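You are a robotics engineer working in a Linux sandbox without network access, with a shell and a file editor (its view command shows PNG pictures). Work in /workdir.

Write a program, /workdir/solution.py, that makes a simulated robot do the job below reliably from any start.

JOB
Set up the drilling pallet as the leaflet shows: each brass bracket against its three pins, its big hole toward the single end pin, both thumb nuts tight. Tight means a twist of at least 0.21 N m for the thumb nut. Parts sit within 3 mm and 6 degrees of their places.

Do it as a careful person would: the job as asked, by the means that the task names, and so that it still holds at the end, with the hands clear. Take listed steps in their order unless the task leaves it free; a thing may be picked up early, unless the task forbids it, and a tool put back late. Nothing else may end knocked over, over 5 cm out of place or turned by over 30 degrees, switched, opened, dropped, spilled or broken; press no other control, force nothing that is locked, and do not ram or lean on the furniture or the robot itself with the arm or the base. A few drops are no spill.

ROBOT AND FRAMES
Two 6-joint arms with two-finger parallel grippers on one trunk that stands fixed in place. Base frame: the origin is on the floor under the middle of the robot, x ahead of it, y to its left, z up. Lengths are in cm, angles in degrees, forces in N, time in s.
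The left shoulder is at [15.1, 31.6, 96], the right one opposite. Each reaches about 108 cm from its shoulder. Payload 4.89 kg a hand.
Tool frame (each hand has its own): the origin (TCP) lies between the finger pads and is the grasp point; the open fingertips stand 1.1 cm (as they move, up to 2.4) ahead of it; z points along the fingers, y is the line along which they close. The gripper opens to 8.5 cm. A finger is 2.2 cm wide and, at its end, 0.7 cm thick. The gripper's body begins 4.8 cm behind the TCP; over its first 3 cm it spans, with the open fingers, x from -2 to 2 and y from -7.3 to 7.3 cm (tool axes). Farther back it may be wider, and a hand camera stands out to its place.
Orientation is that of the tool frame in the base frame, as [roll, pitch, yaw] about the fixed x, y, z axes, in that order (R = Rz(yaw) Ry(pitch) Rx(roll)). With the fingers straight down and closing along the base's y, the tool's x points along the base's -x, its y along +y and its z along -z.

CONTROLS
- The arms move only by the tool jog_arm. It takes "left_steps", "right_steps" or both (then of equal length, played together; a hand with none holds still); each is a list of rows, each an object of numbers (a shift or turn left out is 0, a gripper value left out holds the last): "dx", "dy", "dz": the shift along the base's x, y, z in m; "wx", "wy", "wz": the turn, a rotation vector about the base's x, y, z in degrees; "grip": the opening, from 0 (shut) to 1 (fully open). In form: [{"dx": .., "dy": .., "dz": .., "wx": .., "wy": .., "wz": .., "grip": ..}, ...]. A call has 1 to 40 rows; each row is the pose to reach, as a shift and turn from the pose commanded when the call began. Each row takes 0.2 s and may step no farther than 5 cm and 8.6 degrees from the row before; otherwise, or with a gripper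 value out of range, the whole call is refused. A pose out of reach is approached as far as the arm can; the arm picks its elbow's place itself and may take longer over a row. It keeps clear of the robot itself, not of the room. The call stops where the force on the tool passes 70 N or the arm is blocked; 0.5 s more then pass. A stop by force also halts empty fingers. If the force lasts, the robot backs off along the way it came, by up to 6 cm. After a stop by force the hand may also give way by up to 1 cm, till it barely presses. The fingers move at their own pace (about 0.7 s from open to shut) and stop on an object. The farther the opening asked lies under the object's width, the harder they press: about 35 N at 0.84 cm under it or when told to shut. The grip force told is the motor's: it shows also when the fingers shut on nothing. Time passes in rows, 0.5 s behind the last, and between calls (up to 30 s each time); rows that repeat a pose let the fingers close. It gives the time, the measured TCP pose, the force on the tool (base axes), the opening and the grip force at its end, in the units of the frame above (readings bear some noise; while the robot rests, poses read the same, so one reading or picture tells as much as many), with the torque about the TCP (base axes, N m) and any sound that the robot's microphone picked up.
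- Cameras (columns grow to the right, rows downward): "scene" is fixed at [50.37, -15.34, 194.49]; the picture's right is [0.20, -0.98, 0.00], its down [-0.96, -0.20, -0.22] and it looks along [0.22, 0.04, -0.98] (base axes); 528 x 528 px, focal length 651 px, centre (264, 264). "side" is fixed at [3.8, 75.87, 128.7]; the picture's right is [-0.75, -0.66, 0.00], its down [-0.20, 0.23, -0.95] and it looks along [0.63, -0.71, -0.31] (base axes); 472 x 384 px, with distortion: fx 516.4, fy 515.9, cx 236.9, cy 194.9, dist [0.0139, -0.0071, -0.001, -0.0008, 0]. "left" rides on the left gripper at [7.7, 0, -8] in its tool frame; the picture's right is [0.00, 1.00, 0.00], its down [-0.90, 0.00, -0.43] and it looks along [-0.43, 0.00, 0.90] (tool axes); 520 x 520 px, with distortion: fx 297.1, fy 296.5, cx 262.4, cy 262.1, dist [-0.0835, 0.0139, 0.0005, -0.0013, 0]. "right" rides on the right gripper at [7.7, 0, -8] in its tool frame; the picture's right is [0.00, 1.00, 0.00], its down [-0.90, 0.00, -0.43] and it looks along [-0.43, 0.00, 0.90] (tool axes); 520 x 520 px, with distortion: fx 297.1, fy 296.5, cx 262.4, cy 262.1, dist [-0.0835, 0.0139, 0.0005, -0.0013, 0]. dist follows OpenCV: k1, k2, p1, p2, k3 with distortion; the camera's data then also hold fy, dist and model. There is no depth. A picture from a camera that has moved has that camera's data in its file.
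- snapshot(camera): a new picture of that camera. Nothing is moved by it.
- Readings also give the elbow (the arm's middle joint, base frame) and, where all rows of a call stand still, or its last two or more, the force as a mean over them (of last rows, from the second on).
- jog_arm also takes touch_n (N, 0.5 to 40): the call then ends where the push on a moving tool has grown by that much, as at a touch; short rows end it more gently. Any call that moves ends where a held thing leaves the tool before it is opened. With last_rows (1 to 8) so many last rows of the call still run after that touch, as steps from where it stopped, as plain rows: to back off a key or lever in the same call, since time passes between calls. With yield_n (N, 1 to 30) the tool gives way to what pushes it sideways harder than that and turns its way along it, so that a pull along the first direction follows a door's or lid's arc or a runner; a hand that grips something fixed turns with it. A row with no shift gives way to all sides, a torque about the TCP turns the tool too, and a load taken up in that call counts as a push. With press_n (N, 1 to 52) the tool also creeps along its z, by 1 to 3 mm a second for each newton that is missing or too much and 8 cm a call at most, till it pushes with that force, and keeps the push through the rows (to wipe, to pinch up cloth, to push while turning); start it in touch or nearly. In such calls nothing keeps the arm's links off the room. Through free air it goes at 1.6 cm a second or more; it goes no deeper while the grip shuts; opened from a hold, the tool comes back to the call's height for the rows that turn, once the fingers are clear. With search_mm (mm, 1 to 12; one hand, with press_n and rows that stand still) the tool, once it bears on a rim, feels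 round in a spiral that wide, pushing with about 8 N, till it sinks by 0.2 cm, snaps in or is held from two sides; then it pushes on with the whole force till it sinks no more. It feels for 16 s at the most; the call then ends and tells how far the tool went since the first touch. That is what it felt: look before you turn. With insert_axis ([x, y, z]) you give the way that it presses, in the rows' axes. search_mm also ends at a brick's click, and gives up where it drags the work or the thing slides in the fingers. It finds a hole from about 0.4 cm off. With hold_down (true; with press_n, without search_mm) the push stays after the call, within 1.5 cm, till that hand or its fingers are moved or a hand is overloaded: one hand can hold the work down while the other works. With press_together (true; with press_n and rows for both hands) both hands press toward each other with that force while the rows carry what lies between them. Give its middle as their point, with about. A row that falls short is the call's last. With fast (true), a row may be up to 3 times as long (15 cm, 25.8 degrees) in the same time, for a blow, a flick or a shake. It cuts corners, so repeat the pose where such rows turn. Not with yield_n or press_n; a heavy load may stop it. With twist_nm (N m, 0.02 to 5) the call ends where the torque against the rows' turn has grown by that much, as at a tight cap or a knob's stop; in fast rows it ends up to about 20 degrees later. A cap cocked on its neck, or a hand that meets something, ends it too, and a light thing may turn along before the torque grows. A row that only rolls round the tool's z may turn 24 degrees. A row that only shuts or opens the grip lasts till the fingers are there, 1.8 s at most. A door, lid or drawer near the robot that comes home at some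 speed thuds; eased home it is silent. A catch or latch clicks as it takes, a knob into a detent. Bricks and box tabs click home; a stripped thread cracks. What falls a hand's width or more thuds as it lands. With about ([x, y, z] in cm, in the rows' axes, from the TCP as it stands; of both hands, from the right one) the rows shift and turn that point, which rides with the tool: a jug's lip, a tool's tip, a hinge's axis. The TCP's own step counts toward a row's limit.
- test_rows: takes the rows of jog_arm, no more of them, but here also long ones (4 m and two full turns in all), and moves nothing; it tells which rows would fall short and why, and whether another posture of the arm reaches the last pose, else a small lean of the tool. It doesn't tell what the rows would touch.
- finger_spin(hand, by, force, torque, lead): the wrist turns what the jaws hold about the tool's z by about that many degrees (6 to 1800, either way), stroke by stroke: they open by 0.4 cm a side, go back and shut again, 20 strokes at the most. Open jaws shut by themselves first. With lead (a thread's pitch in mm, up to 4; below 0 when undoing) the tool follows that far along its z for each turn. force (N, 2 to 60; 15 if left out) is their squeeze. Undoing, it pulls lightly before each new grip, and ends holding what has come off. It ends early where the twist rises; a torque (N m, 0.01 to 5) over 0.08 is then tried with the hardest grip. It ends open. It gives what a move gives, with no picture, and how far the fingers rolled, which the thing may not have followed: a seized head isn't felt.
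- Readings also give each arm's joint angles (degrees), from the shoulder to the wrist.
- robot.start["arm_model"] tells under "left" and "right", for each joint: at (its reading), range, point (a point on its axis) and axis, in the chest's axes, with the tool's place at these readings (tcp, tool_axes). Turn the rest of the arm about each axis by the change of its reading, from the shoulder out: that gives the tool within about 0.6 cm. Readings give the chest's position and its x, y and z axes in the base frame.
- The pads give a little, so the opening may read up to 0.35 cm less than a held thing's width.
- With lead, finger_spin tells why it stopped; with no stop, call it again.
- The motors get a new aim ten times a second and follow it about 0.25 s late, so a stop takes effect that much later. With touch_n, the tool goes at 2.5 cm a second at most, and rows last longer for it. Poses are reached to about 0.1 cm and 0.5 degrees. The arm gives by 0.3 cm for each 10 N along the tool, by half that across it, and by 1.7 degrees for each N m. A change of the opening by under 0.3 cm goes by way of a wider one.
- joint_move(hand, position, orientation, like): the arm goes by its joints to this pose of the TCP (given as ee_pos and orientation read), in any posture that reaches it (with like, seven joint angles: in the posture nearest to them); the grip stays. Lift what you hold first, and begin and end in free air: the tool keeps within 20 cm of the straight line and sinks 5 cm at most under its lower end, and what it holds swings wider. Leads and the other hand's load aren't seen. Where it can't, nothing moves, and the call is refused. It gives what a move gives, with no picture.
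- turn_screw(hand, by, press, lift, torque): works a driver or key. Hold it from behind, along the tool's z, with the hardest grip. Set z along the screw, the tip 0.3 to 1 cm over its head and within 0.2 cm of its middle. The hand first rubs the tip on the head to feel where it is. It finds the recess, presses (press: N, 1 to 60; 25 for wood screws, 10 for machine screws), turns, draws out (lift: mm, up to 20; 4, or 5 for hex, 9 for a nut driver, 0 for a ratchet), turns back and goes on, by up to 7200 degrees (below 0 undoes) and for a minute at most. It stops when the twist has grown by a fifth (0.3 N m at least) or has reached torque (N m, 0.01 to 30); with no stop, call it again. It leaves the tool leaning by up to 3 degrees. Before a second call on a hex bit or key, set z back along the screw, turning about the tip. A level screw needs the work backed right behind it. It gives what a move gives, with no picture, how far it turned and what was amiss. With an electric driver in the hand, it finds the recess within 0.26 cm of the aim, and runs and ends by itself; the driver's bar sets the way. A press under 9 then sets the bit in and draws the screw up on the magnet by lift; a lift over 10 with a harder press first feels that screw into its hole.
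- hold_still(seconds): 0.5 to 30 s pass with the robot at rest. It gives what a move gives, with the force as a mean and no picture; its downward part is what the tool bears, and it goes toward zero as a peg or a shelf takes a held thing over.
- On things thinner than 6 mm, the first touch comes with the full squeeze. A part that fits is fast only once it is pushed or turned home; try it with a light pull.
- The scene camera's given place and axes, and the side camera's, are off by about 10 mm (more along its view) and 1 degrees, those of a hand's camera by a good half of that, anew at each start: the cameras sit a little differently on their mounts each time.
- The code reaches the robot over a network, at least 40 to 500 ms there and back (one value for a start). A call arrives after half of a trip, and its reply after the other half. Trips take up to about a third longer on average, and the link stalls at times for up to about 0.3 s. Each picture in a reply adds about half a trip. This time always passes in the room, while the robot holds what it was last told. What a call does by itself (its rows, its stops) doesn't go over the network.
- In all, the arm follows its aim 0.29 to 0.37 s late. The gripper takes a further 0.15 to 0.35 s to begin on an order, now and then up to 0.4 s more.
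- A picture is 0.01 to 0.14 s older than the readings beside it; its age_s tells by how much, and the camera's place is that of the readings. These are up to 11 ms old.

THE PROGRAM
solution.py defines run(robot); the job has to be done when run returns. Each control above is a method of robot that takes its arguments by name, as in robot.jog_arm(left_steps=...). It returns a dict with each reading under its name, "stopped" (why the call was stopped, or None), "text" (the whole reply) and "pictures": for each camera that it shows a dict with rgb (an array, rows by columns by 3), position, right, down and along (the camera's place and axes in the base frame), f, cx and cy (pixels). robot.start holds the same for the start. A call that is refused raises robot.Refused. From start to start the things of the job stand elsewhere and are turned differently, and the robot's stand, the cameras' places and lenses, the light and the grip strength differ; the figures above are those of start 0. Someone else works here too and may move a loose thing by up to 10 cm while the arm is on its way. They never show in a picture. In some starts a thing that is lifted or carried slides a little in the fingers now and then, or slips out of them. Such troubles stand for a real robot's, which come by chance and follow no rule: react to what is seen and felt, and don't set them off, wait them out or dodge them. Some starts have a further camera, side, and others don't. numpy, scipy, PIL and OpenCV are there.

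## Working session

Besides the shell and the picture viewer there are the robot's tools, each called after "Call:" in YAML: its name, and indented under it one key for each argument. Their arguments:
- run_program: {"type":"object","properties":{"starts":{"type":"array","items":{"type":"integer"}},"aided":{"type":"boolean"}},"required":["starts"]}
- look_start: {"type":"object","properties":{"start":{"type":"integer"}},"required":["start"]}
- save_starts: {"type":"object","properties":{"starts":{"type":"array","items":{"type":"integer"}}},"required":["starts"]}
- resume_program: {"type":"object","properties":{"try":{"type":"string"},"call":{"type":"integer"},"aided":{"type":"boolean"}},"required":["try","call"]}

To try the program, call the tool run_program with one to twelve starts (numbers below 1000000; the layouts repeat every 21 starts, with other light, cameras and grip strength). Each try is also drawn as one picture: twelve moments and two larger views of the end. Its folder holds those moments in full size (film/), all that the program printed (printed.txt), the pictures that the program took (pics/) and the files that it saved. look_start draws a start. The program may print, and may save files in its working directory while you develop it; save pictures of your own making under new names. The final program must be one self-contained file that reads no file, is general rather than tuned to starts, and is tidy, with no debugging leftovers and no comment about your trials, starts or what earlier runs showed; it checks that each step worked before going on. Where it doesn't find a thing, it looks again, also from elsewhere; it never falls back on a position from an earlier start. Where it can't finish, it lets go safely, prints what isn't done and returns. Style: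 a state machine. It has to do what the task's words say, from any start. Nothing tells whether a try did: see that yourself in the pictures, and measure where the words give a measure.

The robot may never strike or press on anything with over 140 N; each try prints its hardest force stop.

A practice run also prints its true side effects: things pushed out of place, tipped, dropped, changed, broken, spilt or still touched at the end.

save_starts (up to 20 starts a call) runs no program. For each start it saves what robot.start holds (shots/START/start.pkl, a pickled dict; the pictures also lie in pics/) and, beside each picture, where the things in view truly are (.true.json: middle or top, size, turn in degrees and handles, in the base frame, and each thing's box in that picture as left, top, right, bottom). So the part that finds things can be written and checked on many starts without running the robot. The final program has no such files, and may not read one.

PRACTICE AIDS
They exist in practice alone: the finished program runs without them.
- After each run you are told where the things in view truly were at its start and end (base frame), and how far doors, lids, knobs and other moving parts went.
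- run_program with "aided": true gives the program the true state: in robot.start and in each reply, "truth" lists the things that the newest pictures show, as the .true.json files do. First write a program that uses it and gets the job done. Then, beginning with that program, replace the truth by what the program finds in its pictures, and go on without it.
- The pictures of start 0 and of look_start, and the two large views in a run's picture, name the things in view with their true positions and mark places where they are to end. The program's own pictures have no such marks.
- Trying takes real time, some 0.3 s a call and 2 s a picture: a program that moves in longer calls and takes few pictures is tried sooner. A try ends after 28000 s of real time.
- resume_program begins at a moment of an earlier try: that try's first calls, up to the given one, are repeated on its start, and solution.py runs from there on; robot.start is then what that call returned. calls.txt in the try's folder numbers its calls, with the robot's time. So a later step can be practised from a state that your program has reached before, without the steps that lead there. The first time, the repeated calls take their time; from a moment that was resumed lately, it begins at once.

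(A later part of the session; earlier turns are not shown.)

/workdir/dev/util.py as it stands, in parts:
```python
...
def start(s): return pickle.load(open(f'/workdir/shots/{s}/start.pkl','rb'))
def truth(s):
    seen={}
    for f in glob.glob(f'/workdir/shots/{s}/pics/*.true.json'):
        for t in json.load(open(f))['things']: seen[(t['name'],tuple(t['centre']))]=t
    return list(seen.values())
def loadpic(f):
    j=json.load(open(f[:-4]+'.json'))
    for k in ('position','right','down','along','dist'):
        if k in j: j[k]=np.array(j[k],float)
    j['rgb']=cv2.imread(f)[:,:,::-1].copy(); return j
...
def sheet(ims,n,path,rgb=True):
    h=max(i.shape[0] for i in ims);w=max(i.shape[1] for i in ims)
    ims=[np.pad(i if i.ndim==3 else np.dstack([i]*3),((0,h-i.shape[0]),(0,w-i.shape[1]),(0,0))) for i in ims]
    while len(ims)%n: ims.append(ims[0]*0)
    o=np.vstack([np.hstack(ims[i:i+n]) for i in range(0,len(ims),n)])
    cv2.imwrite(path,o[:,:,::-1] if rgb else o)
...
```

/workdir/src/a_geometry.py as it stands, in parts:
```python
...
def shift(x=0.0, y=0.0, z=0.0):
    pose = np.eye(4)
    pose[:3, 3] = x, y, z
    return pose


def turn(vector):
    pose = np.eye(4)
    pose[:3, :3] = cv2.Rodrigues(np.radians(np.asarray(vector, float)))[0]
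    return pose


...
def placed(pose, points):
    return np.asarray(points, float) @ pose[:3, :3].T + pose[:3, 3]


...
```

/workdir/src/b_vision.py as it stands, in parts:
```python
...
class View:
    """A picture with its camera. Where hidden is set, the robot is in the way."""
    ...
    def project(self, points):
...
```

View /workdir/start0/pics/000_scene.png

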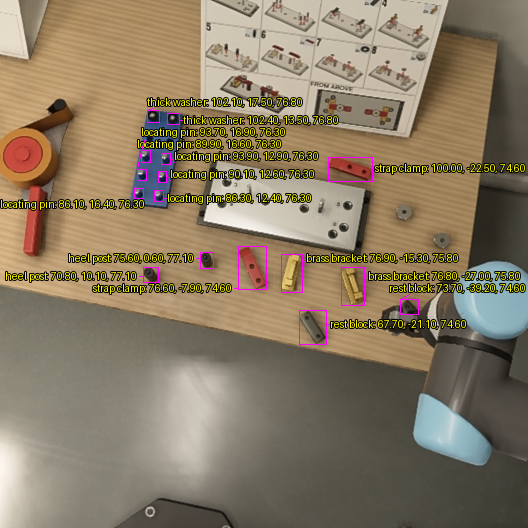

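View /workdir/start0/pics/000_side.png

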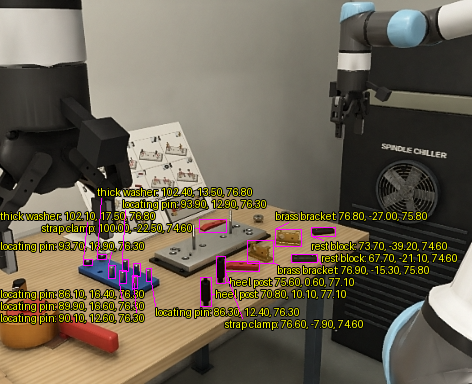

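```bash
cd /workdir && cat dev/e4.py && cat runs/007_start15/printed.txt | cut -c1-260 && python3 -c "
import sys; sys.path.insert(0,'dev')
from util import *
s=start(0); print(s.keys()); print(s['arm_model'])
for t in truth(0): print(t)
"
```

```text
def run(robot):
    a = Arm(robot, 'right'); b = Arm(robot, 'left')
    b.go([50, 50, 108], DOWN); a.take(b.r)
    def sh(tag): print(tag, a.r['time'], a.p, a.r['right_orientation'], a.r.get('right_mean force', a.f), a.r['right_ft_torque'], a.open, a.r['right_grasp_force'], (a.r['stopped'] or '')[:60])
    a.go([72, -4, 88], DOWN, grip=.3, hold=3)
    c = a.p.copy()
    for d in [(0,0,-.3)]*6 + [(0,0,.3)]*6 + [(0,0,-1.5),(0,0,1.5)]*3 + [(0,0,-.1)]*8 + [(.1,0,0)]*4 + [(-.1,0,0)]*4 + [(0,0,-5),(0,0,5)]*3:
        c = c + d
        a.jog([dict(dx=d[0]/100, dy=d[1]/100, dz=d[2]/100)]); print(d, (a.p - c).round(2), a.r['right_orientation'])
    P0 = np.array([84.49, -21.55, 76.2])
    def P(x, y, z=0): return P0 + [y, -x, z]
    def pin(src, dst, off):
        a.go([a.p[0], a.p[1], 90]); a.go([*src, 90], DOWN, grip=.25); a.go([*src, 82], DOWN); a.go([*src, 79.2], DOWN); sh('at')
        a.jog([{'grip': 0}]); sh('shut')
        rel = a.p - [*src, 74.4]
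        a.go(a.p + [0, 0, 11]); a.go([*dst[:2], 90]); a.go(dst + rel + [off[0], off[1], .5]); sh('over'); print('   off', a.p - rel - dst)
        for k in range(3):
            a.jog([{'dz': -.002 * i} for i in range(1, 13)], touch_n=6); sh('touch'); print('   off', a.p - rel - dst)
        r = a.jog([{}] * 10, press_n=8); sh('press'); print('   off', a.p - rel - dst)
        if (a.p - rel - dst)[2] > -.5:
            r = a.jog([{}] * 3, press_n=8, search_mm=5); sh('search'); print('   off', a.p - rel - dst, r['text'][:300], r.keys())
        a.jog([{'grip': .22}]); sh('open')
        a.go(a.p + [0, 0, 6])
    pin([79.22, .18], P(11.825, 2.2), (0, 0))
    pin([83.0, -.1], P(11.825, -2.2), (0, .15))
    pin([86.8, -.38], P(-11.825, -2.2), (.15, 0))
    pin([79.5, 4.17], P(-11.825, 2.2), (0, .3))
    a.go([a.p[0], a.p[1], 92]); a.snap()
(0, 0, -0.3) [ 0.   -0.03  0.01] [-179.9, 0.0, 179.9]
(0, 0, -0.3) [ 0.01 -0.02 -0.02] [-179.9, 0.0, 179.9]
(0, 0, -0.3) [ 0.05  0.07 -0.02] [-179.9, 0.0, 179.9]
(0, 0, -0.3) [ 0.08  0.04 -0.01] [-179.9, 0.0, 179.9]
(0, 0, -0.3) [ 0.08  0.04 -0.  ] [-179.9, 0.0, 179.9]
(0, 0, -0.3) [ 0.06  0.03 -0.02] [-179.9, 0.0, 179.9]
(0, 0, 0.3) [ 0.06  0.05 -0.  ] [-179.9, 0.0, 179.9]
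(0, 0, 0.3) [ 0.06  0.05 -0.  ] [-179.9, 0.0, 179.9]
(0, 0, 0.3) [ 0.07  0.03 -0.04] [-179.9, 0.0, 179.9]
(0, 0, 0.3) [ 0.05  0.06 -0.03] [-179.9, 0.0, 179.9]
(0, 0, 0.3) [0.05 0.05 0.  ] [-179.9, 0.0, 179.9]
(0, 0, 0.3) [ 0.05  0.04 -0.07] [-179.9, 0.0, 179.9]
(0, 0, -1.5) [ 0.07  0.07 -0.03] [-179.9, 0.0, 179.9]
(0, 0, 1.5) [-0.03  0.06 -0.08] [-179.9, 0.0, 179.9]
(0, 0, -1.5) [ 0.02  0.09 -0.04] [-179.9, 0.0, 179.9]
(0, 0, 1.5) [ 0.    0.09 -0.1 ] [-179.9, 0.0, 179.9]
(0, 0, -1.5) [ 0.01  0.1  -0.06] [-179.9, 0.0, 179.9]
(0, 0, 1.5) [ 0.03  0.09 -0.06] [-179.9, 0.0, 179.9]
(0, 0, -0.1) [ 0.02  0.07 -0.05] [-179.9, 0.0, 179.9]
(0, 0, -0.1) [ 0.01  0.09 -0.03] [-179.9, 0.0, 179.9]
(0, 0, -0.1) [ 0.02  0.07 -0.04] [-179.9, 0.0, 179.9]
(0, 0, -0.1) [ 0.02  0.09 -0.05] [-179.9, 0.0, 179.9]
(0, 0, -0.1) [ 0.03  0.08 -0.07] [-179.9, 0.0, 179.9]
(0, 0, -0.1) [ 0.01  0.09 -0.08] [-179.9, 0.0, 179.9]
(0, 0, -0.1) [ 0.02  0.08 -0.08] [-179.9, 0.0, 179.9]
(0, 0, -0.1) [ 0.02  0.   -0.09] [-179.9, 0.0, 179.9]
(0.1, 0, 0) [ 0.08  0.04 -0.07] [-179.9, 0.0, 179.9]
(0.1, 0, 0) [-0.02  0.04 -0.06] [-179.9, 0.0, 179.9]
(0.1, 0, 0) [ 0.05  0.05 -0.05] [-179.9, 0.0, 179.9]
(0.1, 0, 0) [ 0.03  0.08 -0.07] [-179.9, 0.0, 179.9]
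(-0.1, 0, 0) [ 0.04  0.07 -0.06] [-179.9, 0.0, 179.9]
(-0.1, 0, 0) [ 0.03  0.07 -0.06] [-179.9, 0.0, 179.9]
(-0.1, 0, 0) [ 0.04  0.06 -0.06] [-179.9, 0.0, 179.9]
(-0.1, 0, 0) [ 0.05  0.06 -0.06] [-179.9, 0.0, 179.9]
(0, 0, -5) [ 0.    0.07 -0.09] [-179.9, -0.1, 179.9]
(0, 0, 5) [ 0.11  0.06 -0.14] [-179.9, 0.0, 179.9]
(0, 0, -5) [ 0.    0.12 -0.1 ] [-179.9, -0.1, 179.9]
(0, 0, 5) [ 0.1   0.04 -0.05] [-179.9, 0.0, 179.9]
(0, 0, -5) [ 0.13  0.05 -0.06] [-179.9, -0.1, 179.9]
(0, 0, 5) [ 0.01  0.15 -0.1 ] [-179.9, 0.0, 179.9]
at 54.0 [79.19  0.17 79.14] [179.9, 0.1, 179.7] [ 0.5  0.5 -0.3] [-0.05, -0.04, 0.02] 2.14 0.0 
shut 55.7 [79.2   0.17 79.15] [179.9, 0.1, 179.7] [-0.19, -0.06, 0.19] [-0.01, 0.01, -0.01] 1.23 42.9 
over 61.8 [ 86.61 -33.41  81.61] [-179.8, 0.0, 179.8] [-0.3 -0.7 -0.4] [0.0, 0.01, -0.03] 1.23 42.5 
   off [-0.06  -0.025  0.66 ]
touch 65.2 [ 86.68 -33.37  79.54] [-179.8, 0.0, 179.8] [ 0.4 -0.5  0.5] [-0.03, -0.01, -0.01] 1.23 43.1 stopped in row 12 (right hand): the force on the tool change
   off [ 0.01   0.015 -1.41 ]
touch 66.5 [ 86.69 -33.37  79.54] [-179.8, 0.1, 179.8] [ 0.8  0.  -0.2] [0.01, -0.02, 0.01] 1.23 42.9 stopped in row 3 (right hand): the force on the tool changed
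   off [ 0.02   0.015 -1.41 ]
touch 67.9 [ 86.69 -33.37  79.54] [-179.8, 0.1, 179.8] [ 1.  -0.3  1.8] [0.0, 0.0, 0.03] 1.23 42.6 stopped in row 4 (right hand): the force on the tool changed
   off [ 0.02   0.015 -1.41 ]
press 70.8 [ 86.69 -33.36  79.54] [-179.8, 0.1, 179.8] [-0.89, -0.09, 6.94] [-0.02, 0.04, 0.02] 1.23 43.0 
   off [ 0.02   0.025 -1.41 ]
open 72.6 [ 86.7  -33.36  79.54] [-179.8, 0.1, 179.8] [0.04, -0.43, 0.17] [0.02, 0.0, 0.0] 1.85 0.2 
at 82.9 [ 8.310e+01 -3.000e-02  7.919e+01] [-180.0, -0.2, 179.9] [ 1.2 -0.1  0.5] [0.01, 0.01, 0.02] 2.16 0.0 
shut 84.3 [ 8.309e+01 -4.000e-02  7.918e+01] [-180.0, -0.2, 179.9] [-0.08, -0.1, 0.39] [-0.05, 0.0, -0.03] 1.18 42.7 
over 90.1 [ 82.38 -32.78  81.5 ] [179.7, 0.0, 179.9] [ 0.  -0.2 -0.1] [0.0, 0.02, 0.04] 0.01 29.9 
   off [0.    0.535 0.52 ]
touch 93.3 [ 82.39 -32.84  79.15] [179.7, 0.1, 179.9] [-0.2  0.5  0.2] [-0.02, 0.01, 0.02] 0.01 30.0 
   off [ 0.01   0.475 -1.83 ]
touch 95.1 [ 82.43 -32.91  78.65] [179.7, 0.0, 179.9] [-0.9 -1.2  0.2] [0.06, 0.01, 0.0] 0.01 30.5 stopped in row 5 (right hand): the force on the tool changed
   off [ 0.05   0.405 -2.33 ]
touch 96.5 [ 82.43 -32.92  78.64] [179.7, 0.0, 179.9] [-0.5 -3.1 -1.3] [-0.04, 0.01, -0.03] 0.01 30.3 stopped in row 4 (right hand): the force on the tool changed
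   off [ 0.05   0.395 -2.34 ]
press 99.3 [ 82.41 -32.93  78.61] [179.8, 0.2, 179.9] [0.79, -3.31, 7.37] [-0.1, 0.05, -0.04] 0.01 30.9 
   off [ 0.03   0.385 -2.37 ]
open 101.4 [ 82.41 -33.04  78.62] [-180.0, 0.2, 179.9] [-0.1, -2.81, 1.01] [-0.02, 0.02, -0.01] 1.96 0.1 
at 110.0 [86.8  -0.39 79.24] [-179.7, 0.2, -179.6] [-0.2  0.6 -0.1] [0.0, -0.02, -0.06] 2.11 0.0 
shut 111.6 [86.8  -0.38 79.25] [-179.7, 0.2, -179.6] [-0.23, -0.13, 0.14] [0.01, 0.01, -0.01] 1.19 43.1 
over 116.7 [82.46 -9.66 81.43] [-179.7, 0.2, -179.6] [-0.4 -0.7 -0.3] [-0.02, 0.01, 0.02] 1.19 42.9 
   off [0.17  0.065 0.38 ]
touch 118.7 [82.38 -9.69 80.89] [-179.7, 0.2, -179.6] [ 0.2 -0.6  0.1] [-0.01, 0.0, 0.01] 1.19 43.2 stopped in row 6 (right hand): the force on the tool changed
   off [ 0.09   0.035 -0.16 ]
touch 120.1 [82.38 -9.7  80.88] [-179.7, 0.1, -179.6] [-1.2  0.1 -0.4] [-0.02, 0.07, -0.01] 1.19 42.5 stopped in row 4 (right hand): the force on the tool changed
   off [ 0.09   0.025 -0.17 ]
touch 121.5 [82.48 -9.66 80.91] [-179.7, 0.0, -179.6] [-3.1 -0.8  0.7] [0.0, 0.09, -0.01] 1.19 42.9 stopped in row 4 (right hand): the force on the tool changed
   off [ 0.19   0.065 -0.14 ]
press 124.3 [82.43 -9.67 80.38] [-179.7, 0.0, -179.6] [-3.63, -0.56, 5.52] [0.0, 0.1, -0.02] 1.19 43.1 
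   off [ 0.14   0.055 -0.67 ]
open 125.8 [82.54 -9.68 80.38] [-179.7, -0.1, -179.6] [-0.94, -0.03, 0.22] [0.01, 0.03, -0.04] 1.84 0.0 
at 133.2 [79.54  4.21 79.25] [-179.6, -0.1, 179.9] [ 0.1 -0.5  0.4] [0.0, -0.03, 0.0] 2.1 0.1 
shut 134.6 [79.55  4.22 79.26] [-179.7, -0.1, 179.9] [0.02, 0.02, 0.07] [0.02, 0.0, -0.01] 1.22 43.2 
over 139.8 [86.63 -9.32 81.43] [-180.0, -0.1, -180.0] [ 0.7  0.  -0.5] [0.02, -0.01, 0.01] 1.22 43.4 
   off [-0.11   0.355  0.37 ]
touch 141.5 [86.61 -9.31 81.05] [-180.0, 0.0, -180.0] [ 0.6 -0.1  0. ] [0.01, 0.0, -0.01] 1.22 42.9 stopped in row 5 (right hand): the force on the tool changed
   off [-0.13   0.365 -0.01 ]
touch 142.9 [86.61 -9.31 81.05] [-180.0, 0.0, -180.0] [ 0.7 -0.3  1.3] [0.04, -0.01, 0.02] 1.22 43.0 stopped in row 4 (right hand): the force on the tool changed
   off [-0.13   0.365 -0.01 ]
touch 144.3 [86.62 -9.28 81.05] [-180.0, 0.0, -180.0] [ 0.5 -0.2  1. ] [0.0, -0.02, 0.01] 1.22 42.8 stopped in row 4 (right hand): the force on the tool changed
   off [-0.12   0.395 -0.01 ]
press 147.2 [86.72 -9.26 81.04] [-180.0, 0.0, -180.0] [-1.57, -0.73, 7.14] [0.0, 0.07, 0.04] 1.22 42.6 
   off [-0.02   0.415 -0.02 ]
search 154.4 [86.63 -9.71 79.64] [179.9, 1.3, 179.9] [-0.14, -0.13, 6.59] [-0.01, -0.04, 0.02] 1.22 43.3 stopped in row 3 (right hand): it sank and bears again, or i
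   off [-0.11  -0.035 -1.42 ] time: 154.4
left_ee_pos: [50.06, 50.04, 107.85]
left_orientation: [180.0, 0.0, 180.0]
left_wrist_force: [-0.3, 0.9, -1.4]
left_mean force: [-0.05, 0.04, 0.1]
left_ft_torque: [0.01, -0.02, -0.01]
left_opening: 8.51
left_grasp_force: 0.0
left_joint angles: [-27.8, -8.1, 0.0, 106.9, 98.8, 90.0, -27.8]
 dict_keys(['stopped', 'text', 'time', 'left_ee_pos', 'left_orientation', 'left_wrist_force', 'left_mean force', 'left_ft_torque', 'left_opening', 'left_grasp_force', 'left_joint angles', 'left_elbow', 'right_ee_pos', 'right_orientation', 'right_wrist_force', 
open 156.4 [86.63 -9.71 79.64] [-180.0, 1.3, 179.9] [0.15, -0.06, 0.37] [-0.03, -0.01, 0.01] 1.85 0.0 
dict_keys(['stopped', 'text', 'time', 'left_ee_pos', 'left_orientation', 'left_wrist_force', 'left_ft_torque', 'left_opening', 'left_grasp_force', 'left_joint angles', 'left_elbow', 'right_ee_pos', 'right_orientation', 'right_wrist_force', 'right_ft_torque', 'right_opening', 'right_grasp_force', 'right_joint angles', 'right_elbow', 'chest position', 'chest axes', 'pictures', 'arm_model'])
{'left': {'at': [-41.11, -17.28, 0.0, 108.52, 91.27, 90.0, -41.11], 'range': [[-170.0, 170.0], [-95.0, 112.0], [0.0, 0.0], [2.0, 164.0], [-66.0, 273.0], [-170.0, 170.0], [-175.0, 175.0]], 'point': [[6.0, 42.0, 0.0], [15.07, 31.6, 0.0], [15.07, 31.6, 0.0], [-3.05, 33.17, 40.58], [26.48, 58.94, 39.73], [34.83, 49.37, 39.73], [42.37, 55.95, 29.73]], 'axis': [[0.0, 0.0, -1.0], [-0.6575, 0.7535, 0.0], [0.0, 0.0, 0.0], [-0.6575, 0.7535, 0.0], [0.6575, -0.7535, 0.0], [0.7535, 0.6575, 0.0004], [-0.0003, -0.0003, 1.0]], 'slides': [False, False, False, False, False, False, False], 'tcp': [42.37, 55.95, 15.53], 'tool_axes': [[-1.0, 0.0001, -0.0003], [0.0001, 1.0, 0.0003], [0.0003, 0.0003, -1.0]]}, 'right': {'at': [-6.97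, 13.96, 0.0, 89.3, 103.35, 90.16, -6.98], 'range': [[-170.0, 170.0], [-95.0, 112.0], [0.0, 0.0], [2.0, 164.0], [-66.0, 273.0], [-170.0, 170.0], [-175.0, 175.0]], 'point': [[6.0, -42.0, 0.0], [7.68, -28.3, 0.0], [7.68, -28.3, 0.0], [16.26, -42.55, 41.24], [54.14, -47.18, 32.26], [55.68, -34.58, 32.26], [65.62, -35.82, 22.27]], 'axis': [[0.0, 0.0, 1.0], [0.1214, 0.9926, 0.0], [0.0, 0.0, 0.0], [0.1214, 0.9926, 0.0], [-0.1214, -0.9926, 0.0], [-0.9926, 0.1214, -0.0016], [0.0012, -0.0029, -1.0]], 'slides': [False, False, False, False, False, False, False], 'tcp': [65.63, -35.86, 8.07], 'tool_axes': [[-1.0, -0.0001, -0.0012], [-0.0001, 1.0, -0.0029], [0.0012, -0.0029, -1.0]]}}
{'name': 'locating pin', 'centre': [86.1, 16.4, 76.3], 'size': [1.2, 1.2, 3.8], 'yaw': -86.0, 'tilt': 0, 'foot_top_z': [74.4, 78.2]}
{'name': 'locating pin', 'centre': [89.9, 16.6, 76.3], 'size': [1.2, 1.2, 3.8], 'yaw': -86.0, 'tilt': 0, 'foot_top_z': [74.4, 78.2]}
{'name': 'locating pin', 'centre': [93.7, 16.9, 76.3], 'size': [1.2, 1.2, 3.8], 'yaw': -86.0, 'tilt': 0, 'foot_top_z': [74.4, 78.2]}
{'name': 'heel post', 'centre': [75.6, 0.6, 77.1], 'size': [2.0, 2.0, 6.3], 'yaw': 161.0, 'tilt': 0, 'foot_top_z': [74.0, 80.3], 'box': [-13, 337, 0, 355]}
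{'name': 'rest block', 'centre': [67.7, -21.1, 74.6], 'size': [2.2, 6.0, 1.2], 'yaw': -47.0, 'tilt': 0, 'foot_top_z': [74.0, 75.2]}
{'name': 'brass bracket', 'centre': [76.9, -15.3, 75.8], 'size': [2.4, 6.6, 3.6], 'yaw': -94.0, 'tilt': 0, 'foot_top_z': [74.0, 77.6]}
{'name': 'strap clamp', 'centre': [100.0, -22.5, 74.6], 'size': [8.2, 2.2, 1.2], 'yaw': -99.0, 'tilt': 0, 'foot_top_z': [74.0, 75.2]}
{'name': 'thick washer', 'centre': [102.1, 17.5, 76.8], 'size': [2.3, 2.3, 0.4], 'yaw': -86.0, 'tilt': 0, 'foot_top_z': [76.6, 77.0]}
{'name': 'locating pin', 'centre': [86.3, 12.4, 76.3], 'size': [1.2, 1.2, 3.8], 'yaw': -86.0, 'tilt': 0, 'foot_top_z': [74.4, 78.2]}
{'name': 'locating pin', 'centre': [90.1, 12.6, 76.3], 'size': [1.2, 1.2, 3.8], 'yaw': -86.0, 'tilt': 0, 'foot_top_z': [74.4, 78.2]}
{'name': 'locating pin', 'centre': [93.9, 12.9, 76.3], 'size': [1.2, 1.2, 3.8], 'yaw': -86.0, 'tilt': 0, 'foot_top_z': [74.4, 78.2]}
{'name': 'heel post', 'centre': [70.8, 10.1, 77.1], 'size': [2.0, 2.0, 6.3], 'yaw': -160.0, 'tilt': 0, 'foot_top_z': [74.0, 80.3], 'box': [5, 320, 34, 345]}
{'name': 'rest block', 'centre': [73.7, -39.2, 74.6], 'size': [2.2, 6.0, 1.2], 'yaw': 144.0, 'tilt': 0, 'foot_top_z': [74.0, 75.2]}
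{'name': 'brass bracket', 'centre': [76.8, -27.0, 75.8], 'size': [2.4, 6.6, 3.6], 'yaw': -63.0, 'tilt': 0, 'foot_top_z': [74.0, 77.6]}
{'name': 'strap clamp', 'centre': [76.6, -7.9, 74.6], 'size': [8.2, 2.2, 1.2], 'yaw': -144.0, 'tilt': 0, 'foot_top_z': [74.0, 75.2]}
{'name': 'thick washer', 'centre': [102.4, 13.5, 76.8], 'size': [2.3, 2.3, 0.4], 'yaw': -86.0, 'tilt': 0, 'foot_top_z': [76.6, 77.0]}
```

```bash
cd /workdir && python3 -c "
import sys; sys.path.insert(0,'dev')
from util import *
log=pickle.load(open('dev/log15.pkl','rb'))
sheet([log[i][3]['rgb'] for i in (0,9,15,21,24,27,30,35,39)],3,'v/a.png')
sheet([cv2.resize(start(s)['pictures']['scene']['rgb'][30:400],None,fx=.72,fy=.72,interpolation=cv2.INTER_AREA) for s in range(21)],5,'v/b.png')
"; ls v
```

```text
a.png
b.png
scenes0.png
scenes1.png
scenes2.png
```

View /workdir/v/a.png

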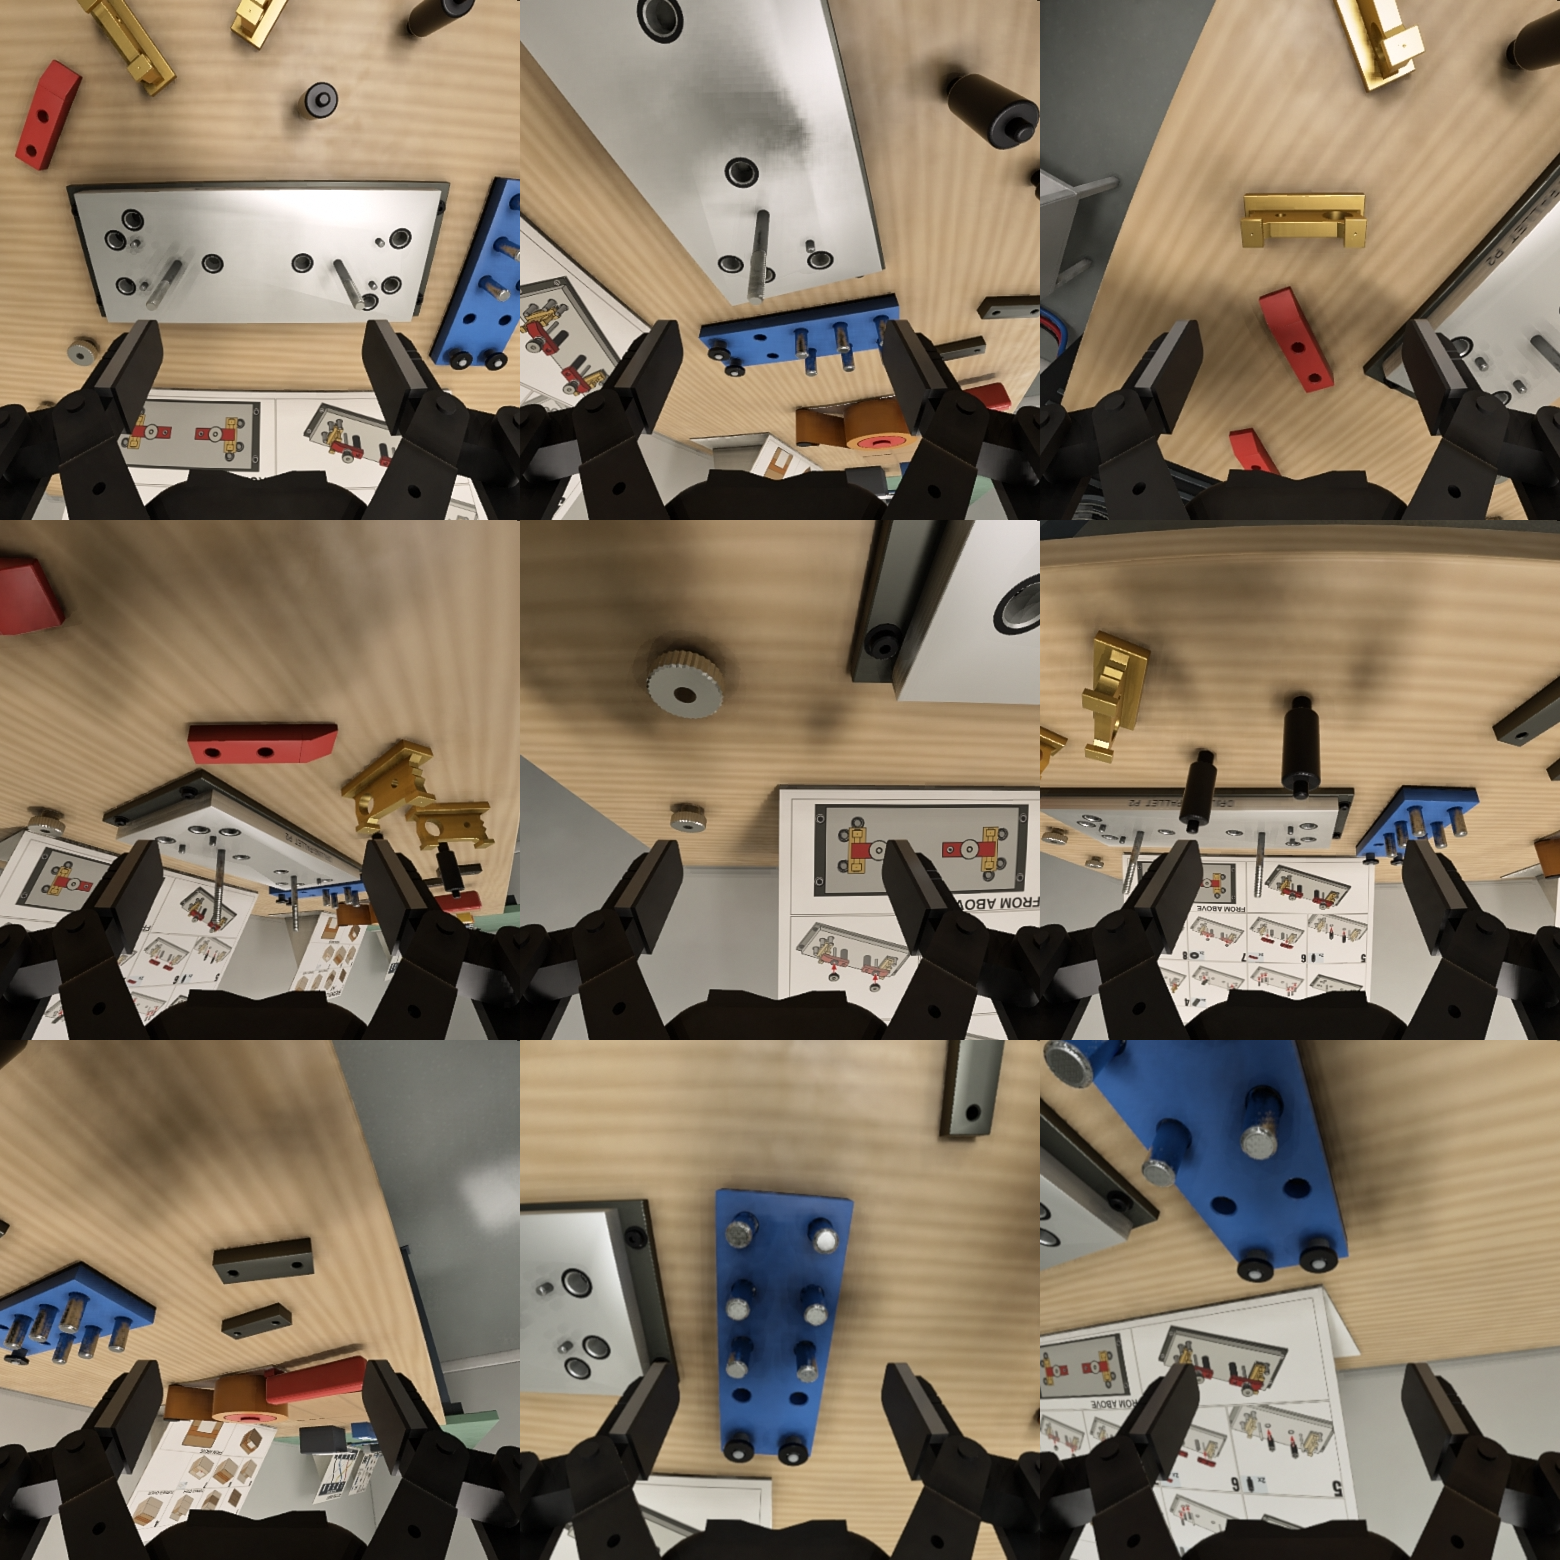

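View /workdir/v/b.png

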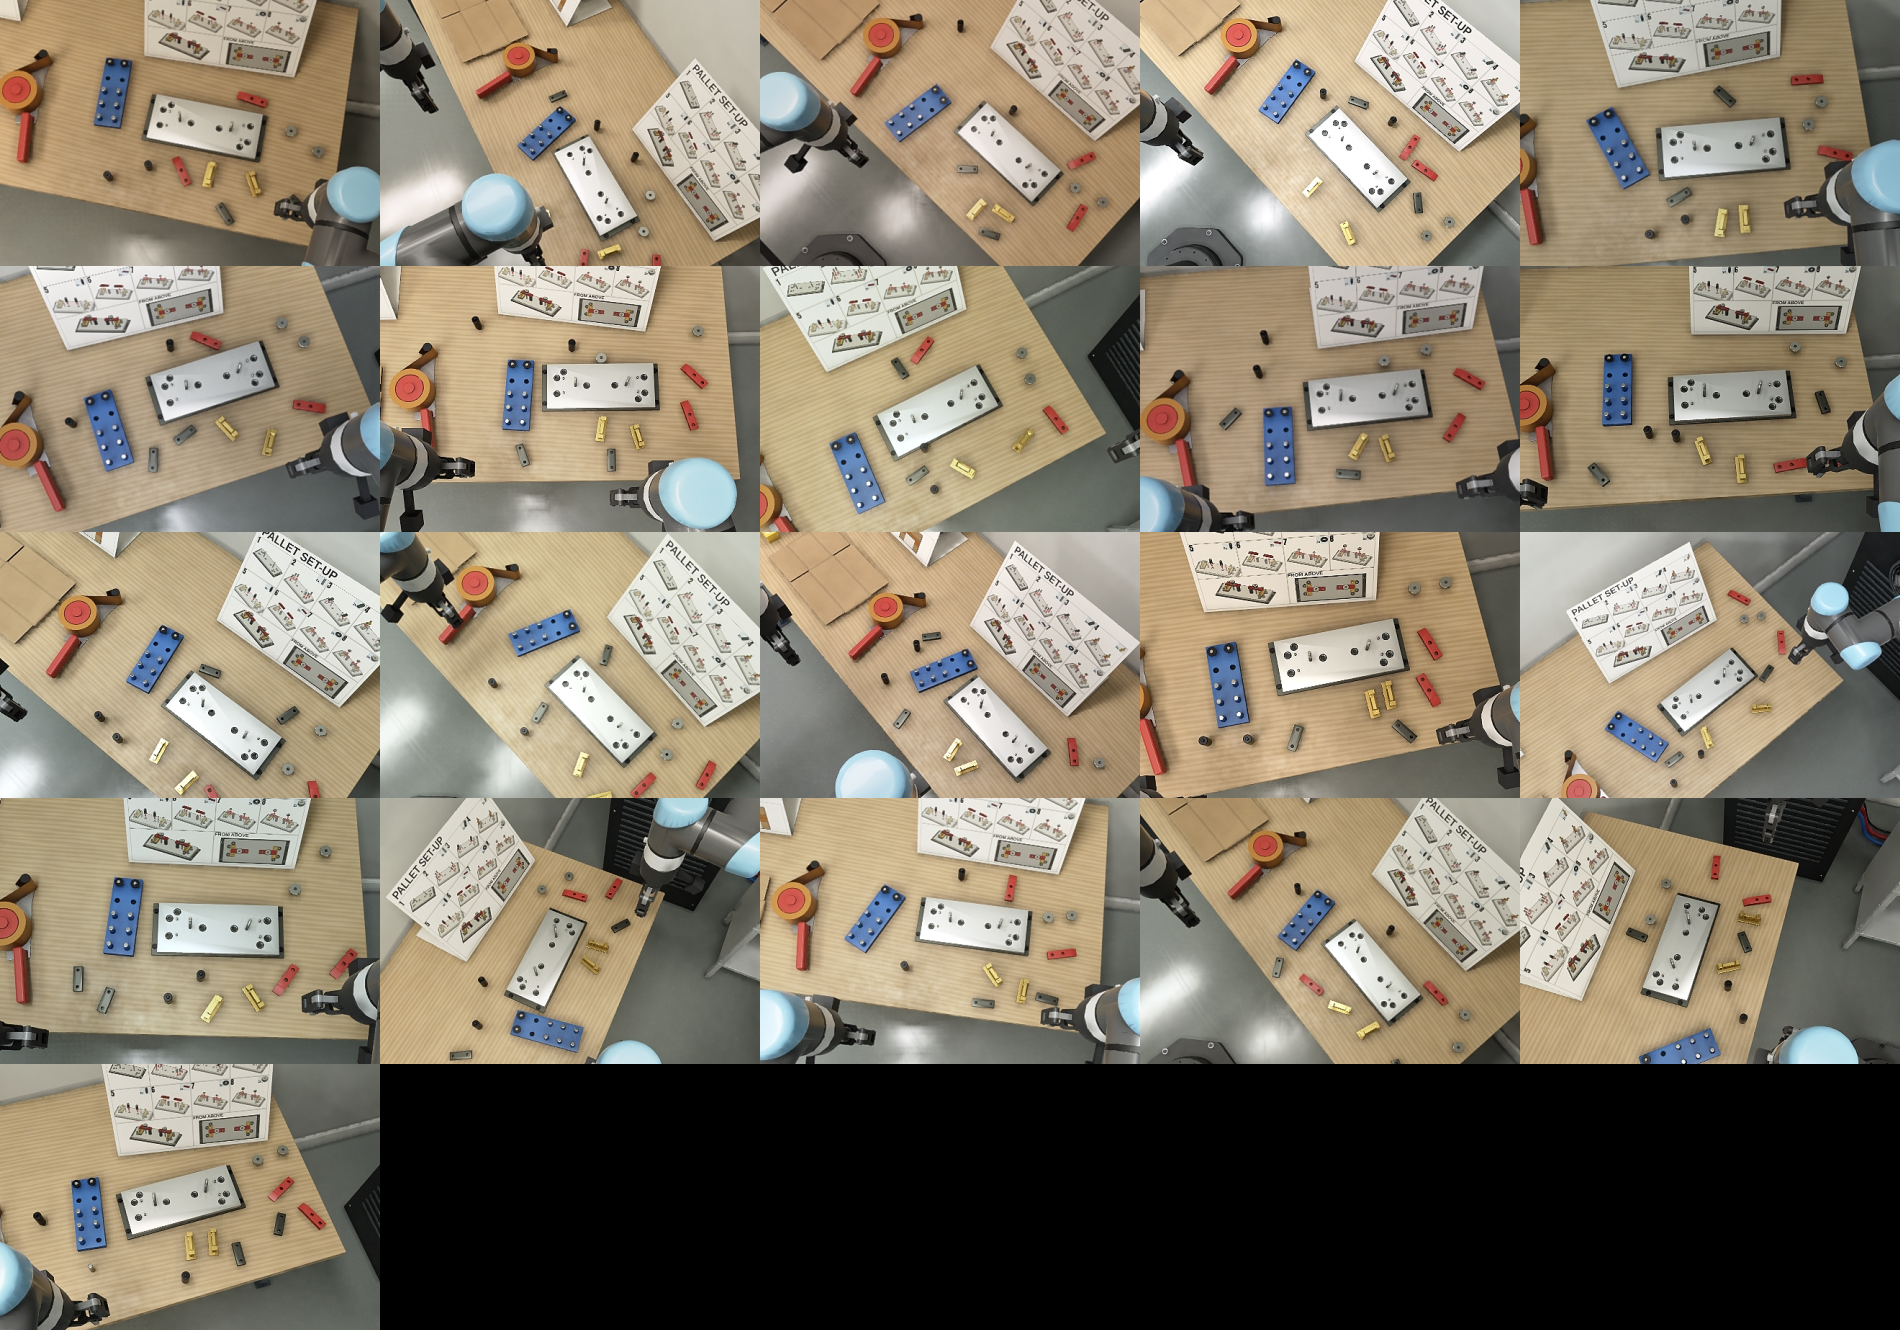

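```bash
cd /workdir && sed -n 55,70p runs/007_start15/calls.txt | cut -c1-300; ls runs/007_start15 runs/007_start15/pics; cat > dev/leaf.py <<'E'
import sys,time; sys.path.insert(0,'/workdir/dev')
from util import *
exec(open('/workdir/src/a_geometry.py').read()+open('/workdir/src/b_vision.py').read())
ims=[]
for s in (14,16):
    im=start(s)['pictures']['scene']['rgb']
    ims.append(cv2.resize(im[:300,:300],None,fx=3,fy=3,interpolation=cv2.INTER_CUBIC))
sheet(ims,2,'/workdir/v/a.png')
p=loadpic(sorted(glob.glob('/workdir/runs/007_start15/pics/*right.png'))[-1])
cv2.imwrite('/workdir/v/b.png',cv2.resize(p['rgb'][:360,:,::-1],None,fx=2,fy=2,interpolation=cv2.INTER_CUBIC))
E
python3 dev/leaf.py
```

```text
55 72.6 s jog_arm
56 74.0 s jog_arm
57 75.5 s jog_arm
58 79.3 s jog_arm
59 80.7 s jog_arm
60 82.9 s jog_arm
61 84.3 s jog_arm
62 86.0 s jog_arm
63 88.3 s jog_arm
64 90.1 s jog_arm
65 93.3 s jog_arm
66 95.1 s jog_arm
67 96.5 s jog_arm
68 99.3 s jog_arm
69 101.4 s jog_arm
70 102.8 s jog_arm
runs/007_start15:
calls.txt
film
film.png
pics
printed.txt
solution.py

runs/007_start15/pics:
000_left.json
000_left.png
000_right.json
000_right.png
000_scene.json
000_scene.png
000_side.json
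000_side.png
126_right.json
126_right.png
```

View /workdir/v/a.png

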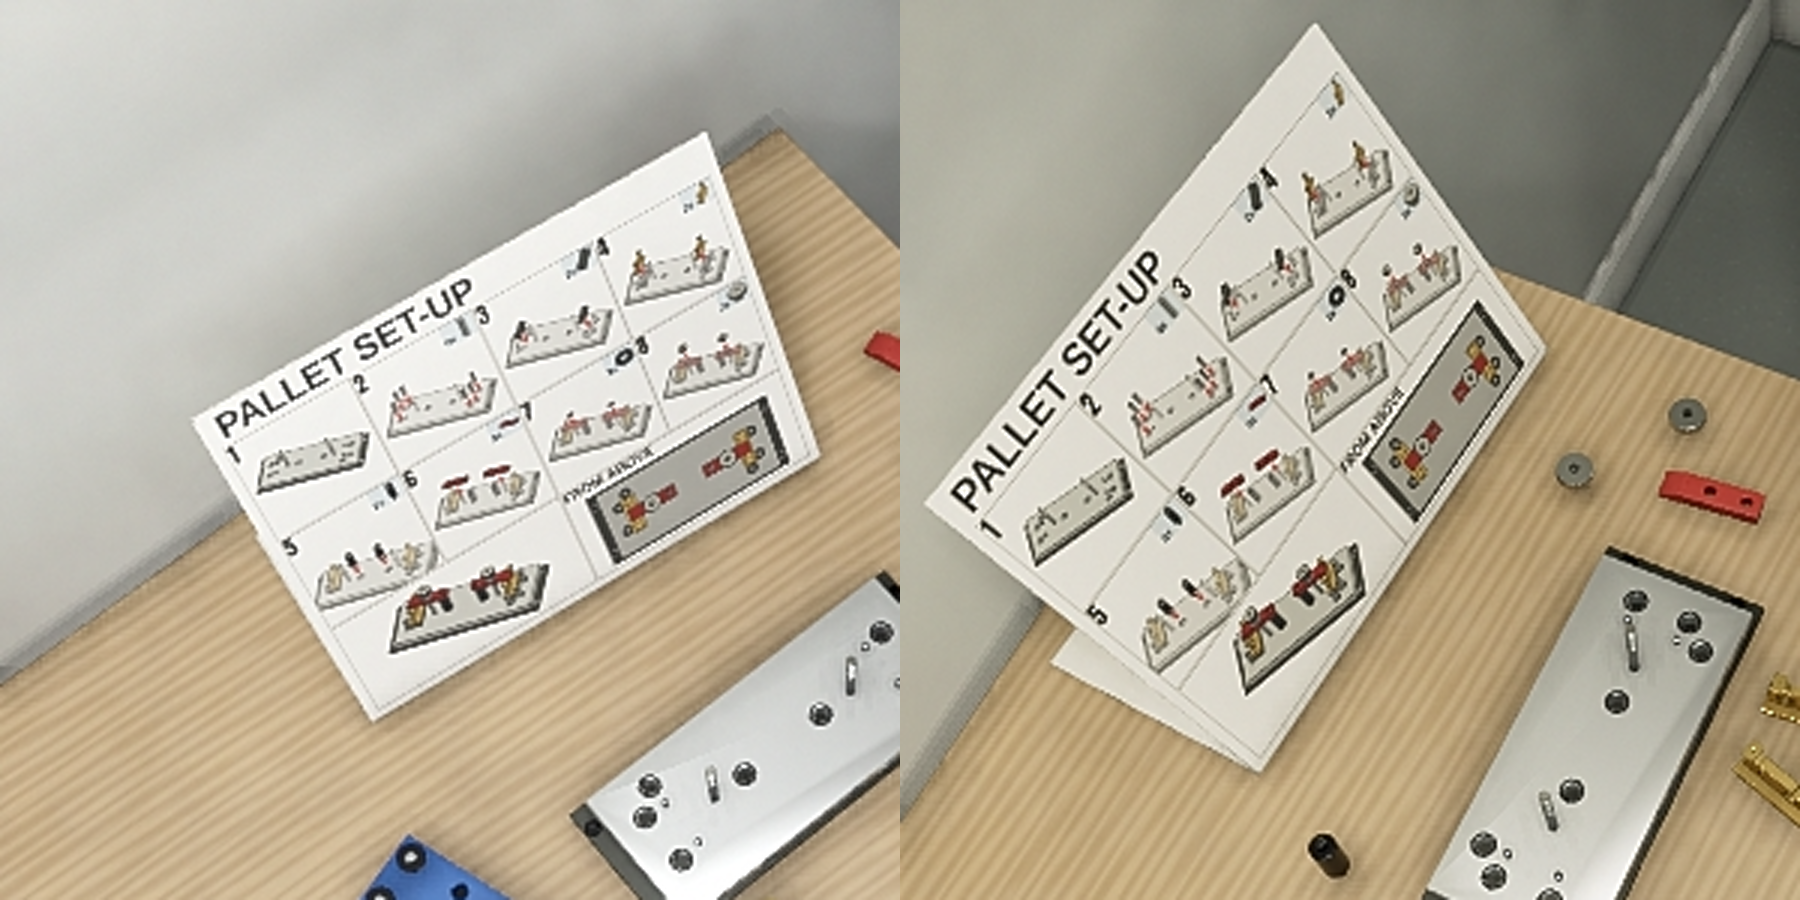

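View /workdir/v/b.png

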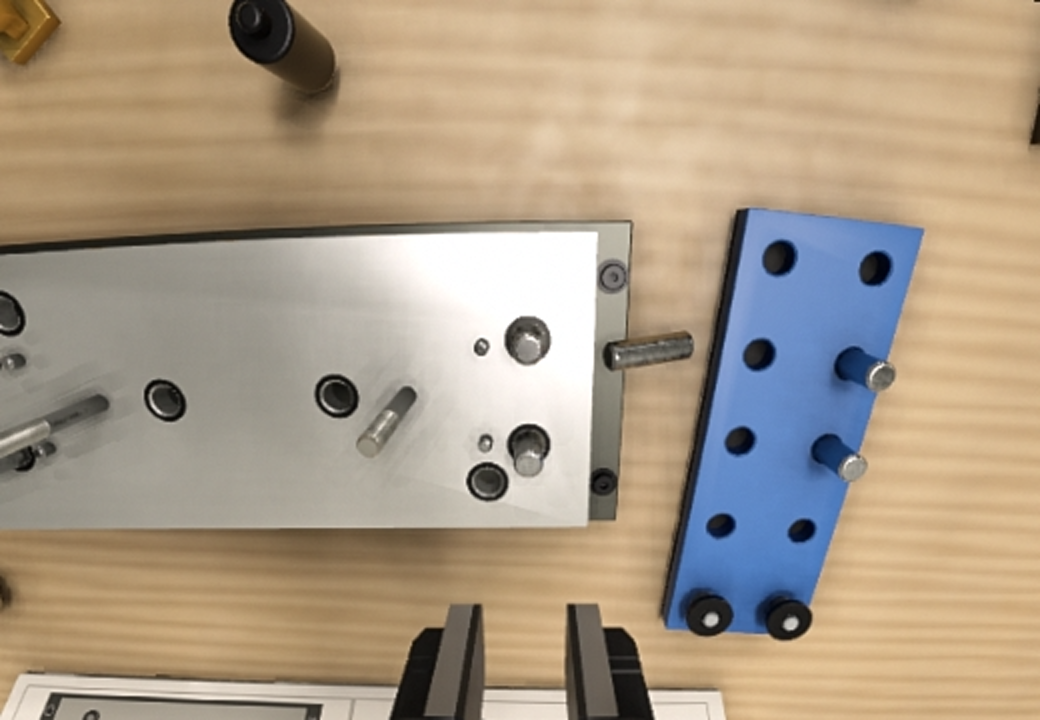

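```bash
cd /workdir && cat > dev/leaf.py <<'E'
import sys,time; sys.path.insert(0,'/workdir/dev')
from util import *
exec(open('/workdir/src/a_geometry.py').read()+open('/workdir/src/b_vision.py').read())
for s,c in ((14,[(373,721),(820,455),(707,132),(193,418)]),(16,[(359,770),(646,350),(416,24),(26,503)])):
    v=View(start(s)['pictures']['scene']);c=(np.array(c)+.5)/3-.5
    def P(x): return placed(shift(x[0],x[1],74)@turn(x[2]*Z)@turn(x[3]*Y),[(0,x[4]/2,0),(0,-x[4]/2,0),(0,-x[4]/2,x[5]),(0,x[4]/2,x[5])])
    f=least_squares(lambda x:(v.project(P(x))-c).ravel(),[105,-10,0,20,42,30]);print(f.x,f.fun)
E
python3 dev/leaf.py; python3 -c "
import sys; sys.path.insert(0,'dev')
from util import *
for s in range(0,21): 
    r=start(s);print(s,r['left_ee_pos'],r['left_orientation'],r['right_ee_pos'],r['right_orientation'],r['chest position'],r['pictures']['scene']['position'], 'side' in r['pictures'])
"
```

```text
[101.813 -14.846  -6.592  30.985  41.622  29.619] [-0.099 -0.016  0.042  0.055 -0.05  -0.075  0.099  0.039]
[104.704 -32.277  -4.191  30.865  42.32   30.01 ] [-0.112  0.576 -0.065 -0.31  -0.053  0.198  0.183 -0.413]
0 [42.4, 55.94, 111.55] [-180.0, 0.0, -180.0] [65.63, -35.9, 104.07] [-179.8, 0.1, -180.0] [0.0, -0.0, 96.01] [ 50.37 -15.34 194.49] True
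1 [54.8, 11.72, 109.52] [180.0, 0.0, 180.0] [60.96, -28.53, 109.65] [-180.0, 0.0, 179.9] [-0.01, 0.02, 96.0] [ 64.81 -40.79 177.22] True
2 [55.37, 8.62, 108.41] [180.0, 0.0, 180.0] [53.09, -34.7, 104.67] [-180.0, 0.0, 180.0] [-0.01, 0.01, 96.02] [ 59.42 -18.23 185.78] True
3 [55.33, 8.92, 106.44] [-180.0, 0.0, -180.0] [61.05, -42.23, 112.33] [180.0, 0.0, -180.0] [0.01, -0.01, 96.01] [ 66.36 -22.11 176.75] True
4 [53.61, 16.37, 111.92] [180.0, 0.0, -180.0] [64.29, -30.42, 107.42] [-180.0, 0.0, 180.0] [-0.0, -0.03, 96.0] [ 57.46 -10.71 178.91] True
5 [61.93, 30.52, 111.48] [180.0, 0.0, -180.0] [61.84, -20.68, 108.31] [-180.0, 0.0, -180.0] [0.0, -0.02, 95.99] [ 61.3    1.91 178.12] True
6 [58.2, 19.77, 111.02] [-180.0, 0.0, 180.0] [53.34, -17.19, 108.43] [-180.0, 0.0, 180.0] [0.0, 0.01, 96.0] [ 51.71  -3.13 182.07] True
7 [54.16, 14.44, 105.82] [-180.0, 0.0, -180.0] [60.52, -35.04, 111.61] [-180.0, 0.0, -180.0] [0.01, 0.01, 96.0] [ 64.1   -0.68 177.14] True
8 [53.84, 15.57, 102.84] [-180.0, 0.0, -180.0] [54.84, -31.48, 105.42] [180.0, 0.0, 180.0] [-0.01, 0.01, 96.0] [ 46.23  -4.11 175.79] True
9 [53.23, 17.55, 108.14] [-180.0, 0.0, -180.0] [55.86, -36.6, 106.75] [180.0, 0.0, -180.0] [0.0, -0.01, 96.0] [ 39.11 -12.62 176.06] True
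10 [55.11, 10.17, 107.2] [-180.0, 0.0, 179.9] [60.53, -45.0, 104.62] [-180.0, 0.0, 179.9] [-0.0, -0.02, 96.0] [ 59.36 -31.04 177.94] True
11 [70.0, 26.2, 102.23] [180.0, 0.0, 180.0] [51.57, -21.95, 107.71] [-180.0, 0.0, 179.9] [-0.0, -0.0, 96.01] [ 65.2  -17.36 179.57] True
12 [52.03, 20.91, 109.17] [-180.0, 0.0, 180.0] [51.18, -22.82, 112.18] [179.9, 0.0, 179.9] [0.02, 0.0, 96.01] [ 53.39 -32.94 180.17] True
13 [56.49, 22.93, 105.28] [-180.0, 0.0, -180.0] [59.39, -29.3, 103.33] [-180.0, 0.0, 180.0] [0.0, 0.01, 96.0] [ 54.59  -2.38 181.52] True
14 [41.17, 56.63, 112.16] [-180.0, 0.0, -180.0] [67.32, -38.36, 104.54] [-179.9, 0.0, -180.0] [0.01, -0.01, 95.98] [ 39.04  17.97 232.62] True
15 [54.72, 12.14, 110.76] [180.0, 0.0, 180.0] [61.13, -39.25, 106.94] [-179.9, 0.0, -180.0] [0.0, -0.0, 95.98] [ 50.01 -14.83 179.44] True
16 [55.59, 7.07, 106.03] [-180.0, 0.0, 180.0] [62.57, -34.65, 104.69] [180.0, 0.0, -180.0] [-0.02, -0.0, 96.0] [ 60.72  12.75 178.16] True
17 [54.94, 11.11, 106.41] [-180.0, 0.0, -180.0] [62.47, -31.57, 106.18] [180.0, 0.0, 180.0] [-0.0, 0.01, 95.98] [ 56.08  -9.43 175.5 ] True
18 [54.36, 13.68, 112.22] [180.0, 0.0, -180.0] [61.51, -41.02, 107.98] [-180.0, 0.0, 180.0] [0.0, 0.02, 96.0] [ 59.11 -27.14 177.57] True
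19 [54.99, 10.93, 101.45] [-180.0, 0.0, 180.0] [68.69, -41.55, 102.1] [180.0, 0.0, 180.0] [-0.0, 0.01, 96.0] [ 65.18  16.41 170.8 ] True
20 [58.48, 15.96, 108.4] [-180.0, 0.0, 180.0] [64.21, -47.39, 110.42] [180.0, 0.0, 179.9] [0.0, -0.01, 96.0] [ 44.63   1.33 173.65] True
```

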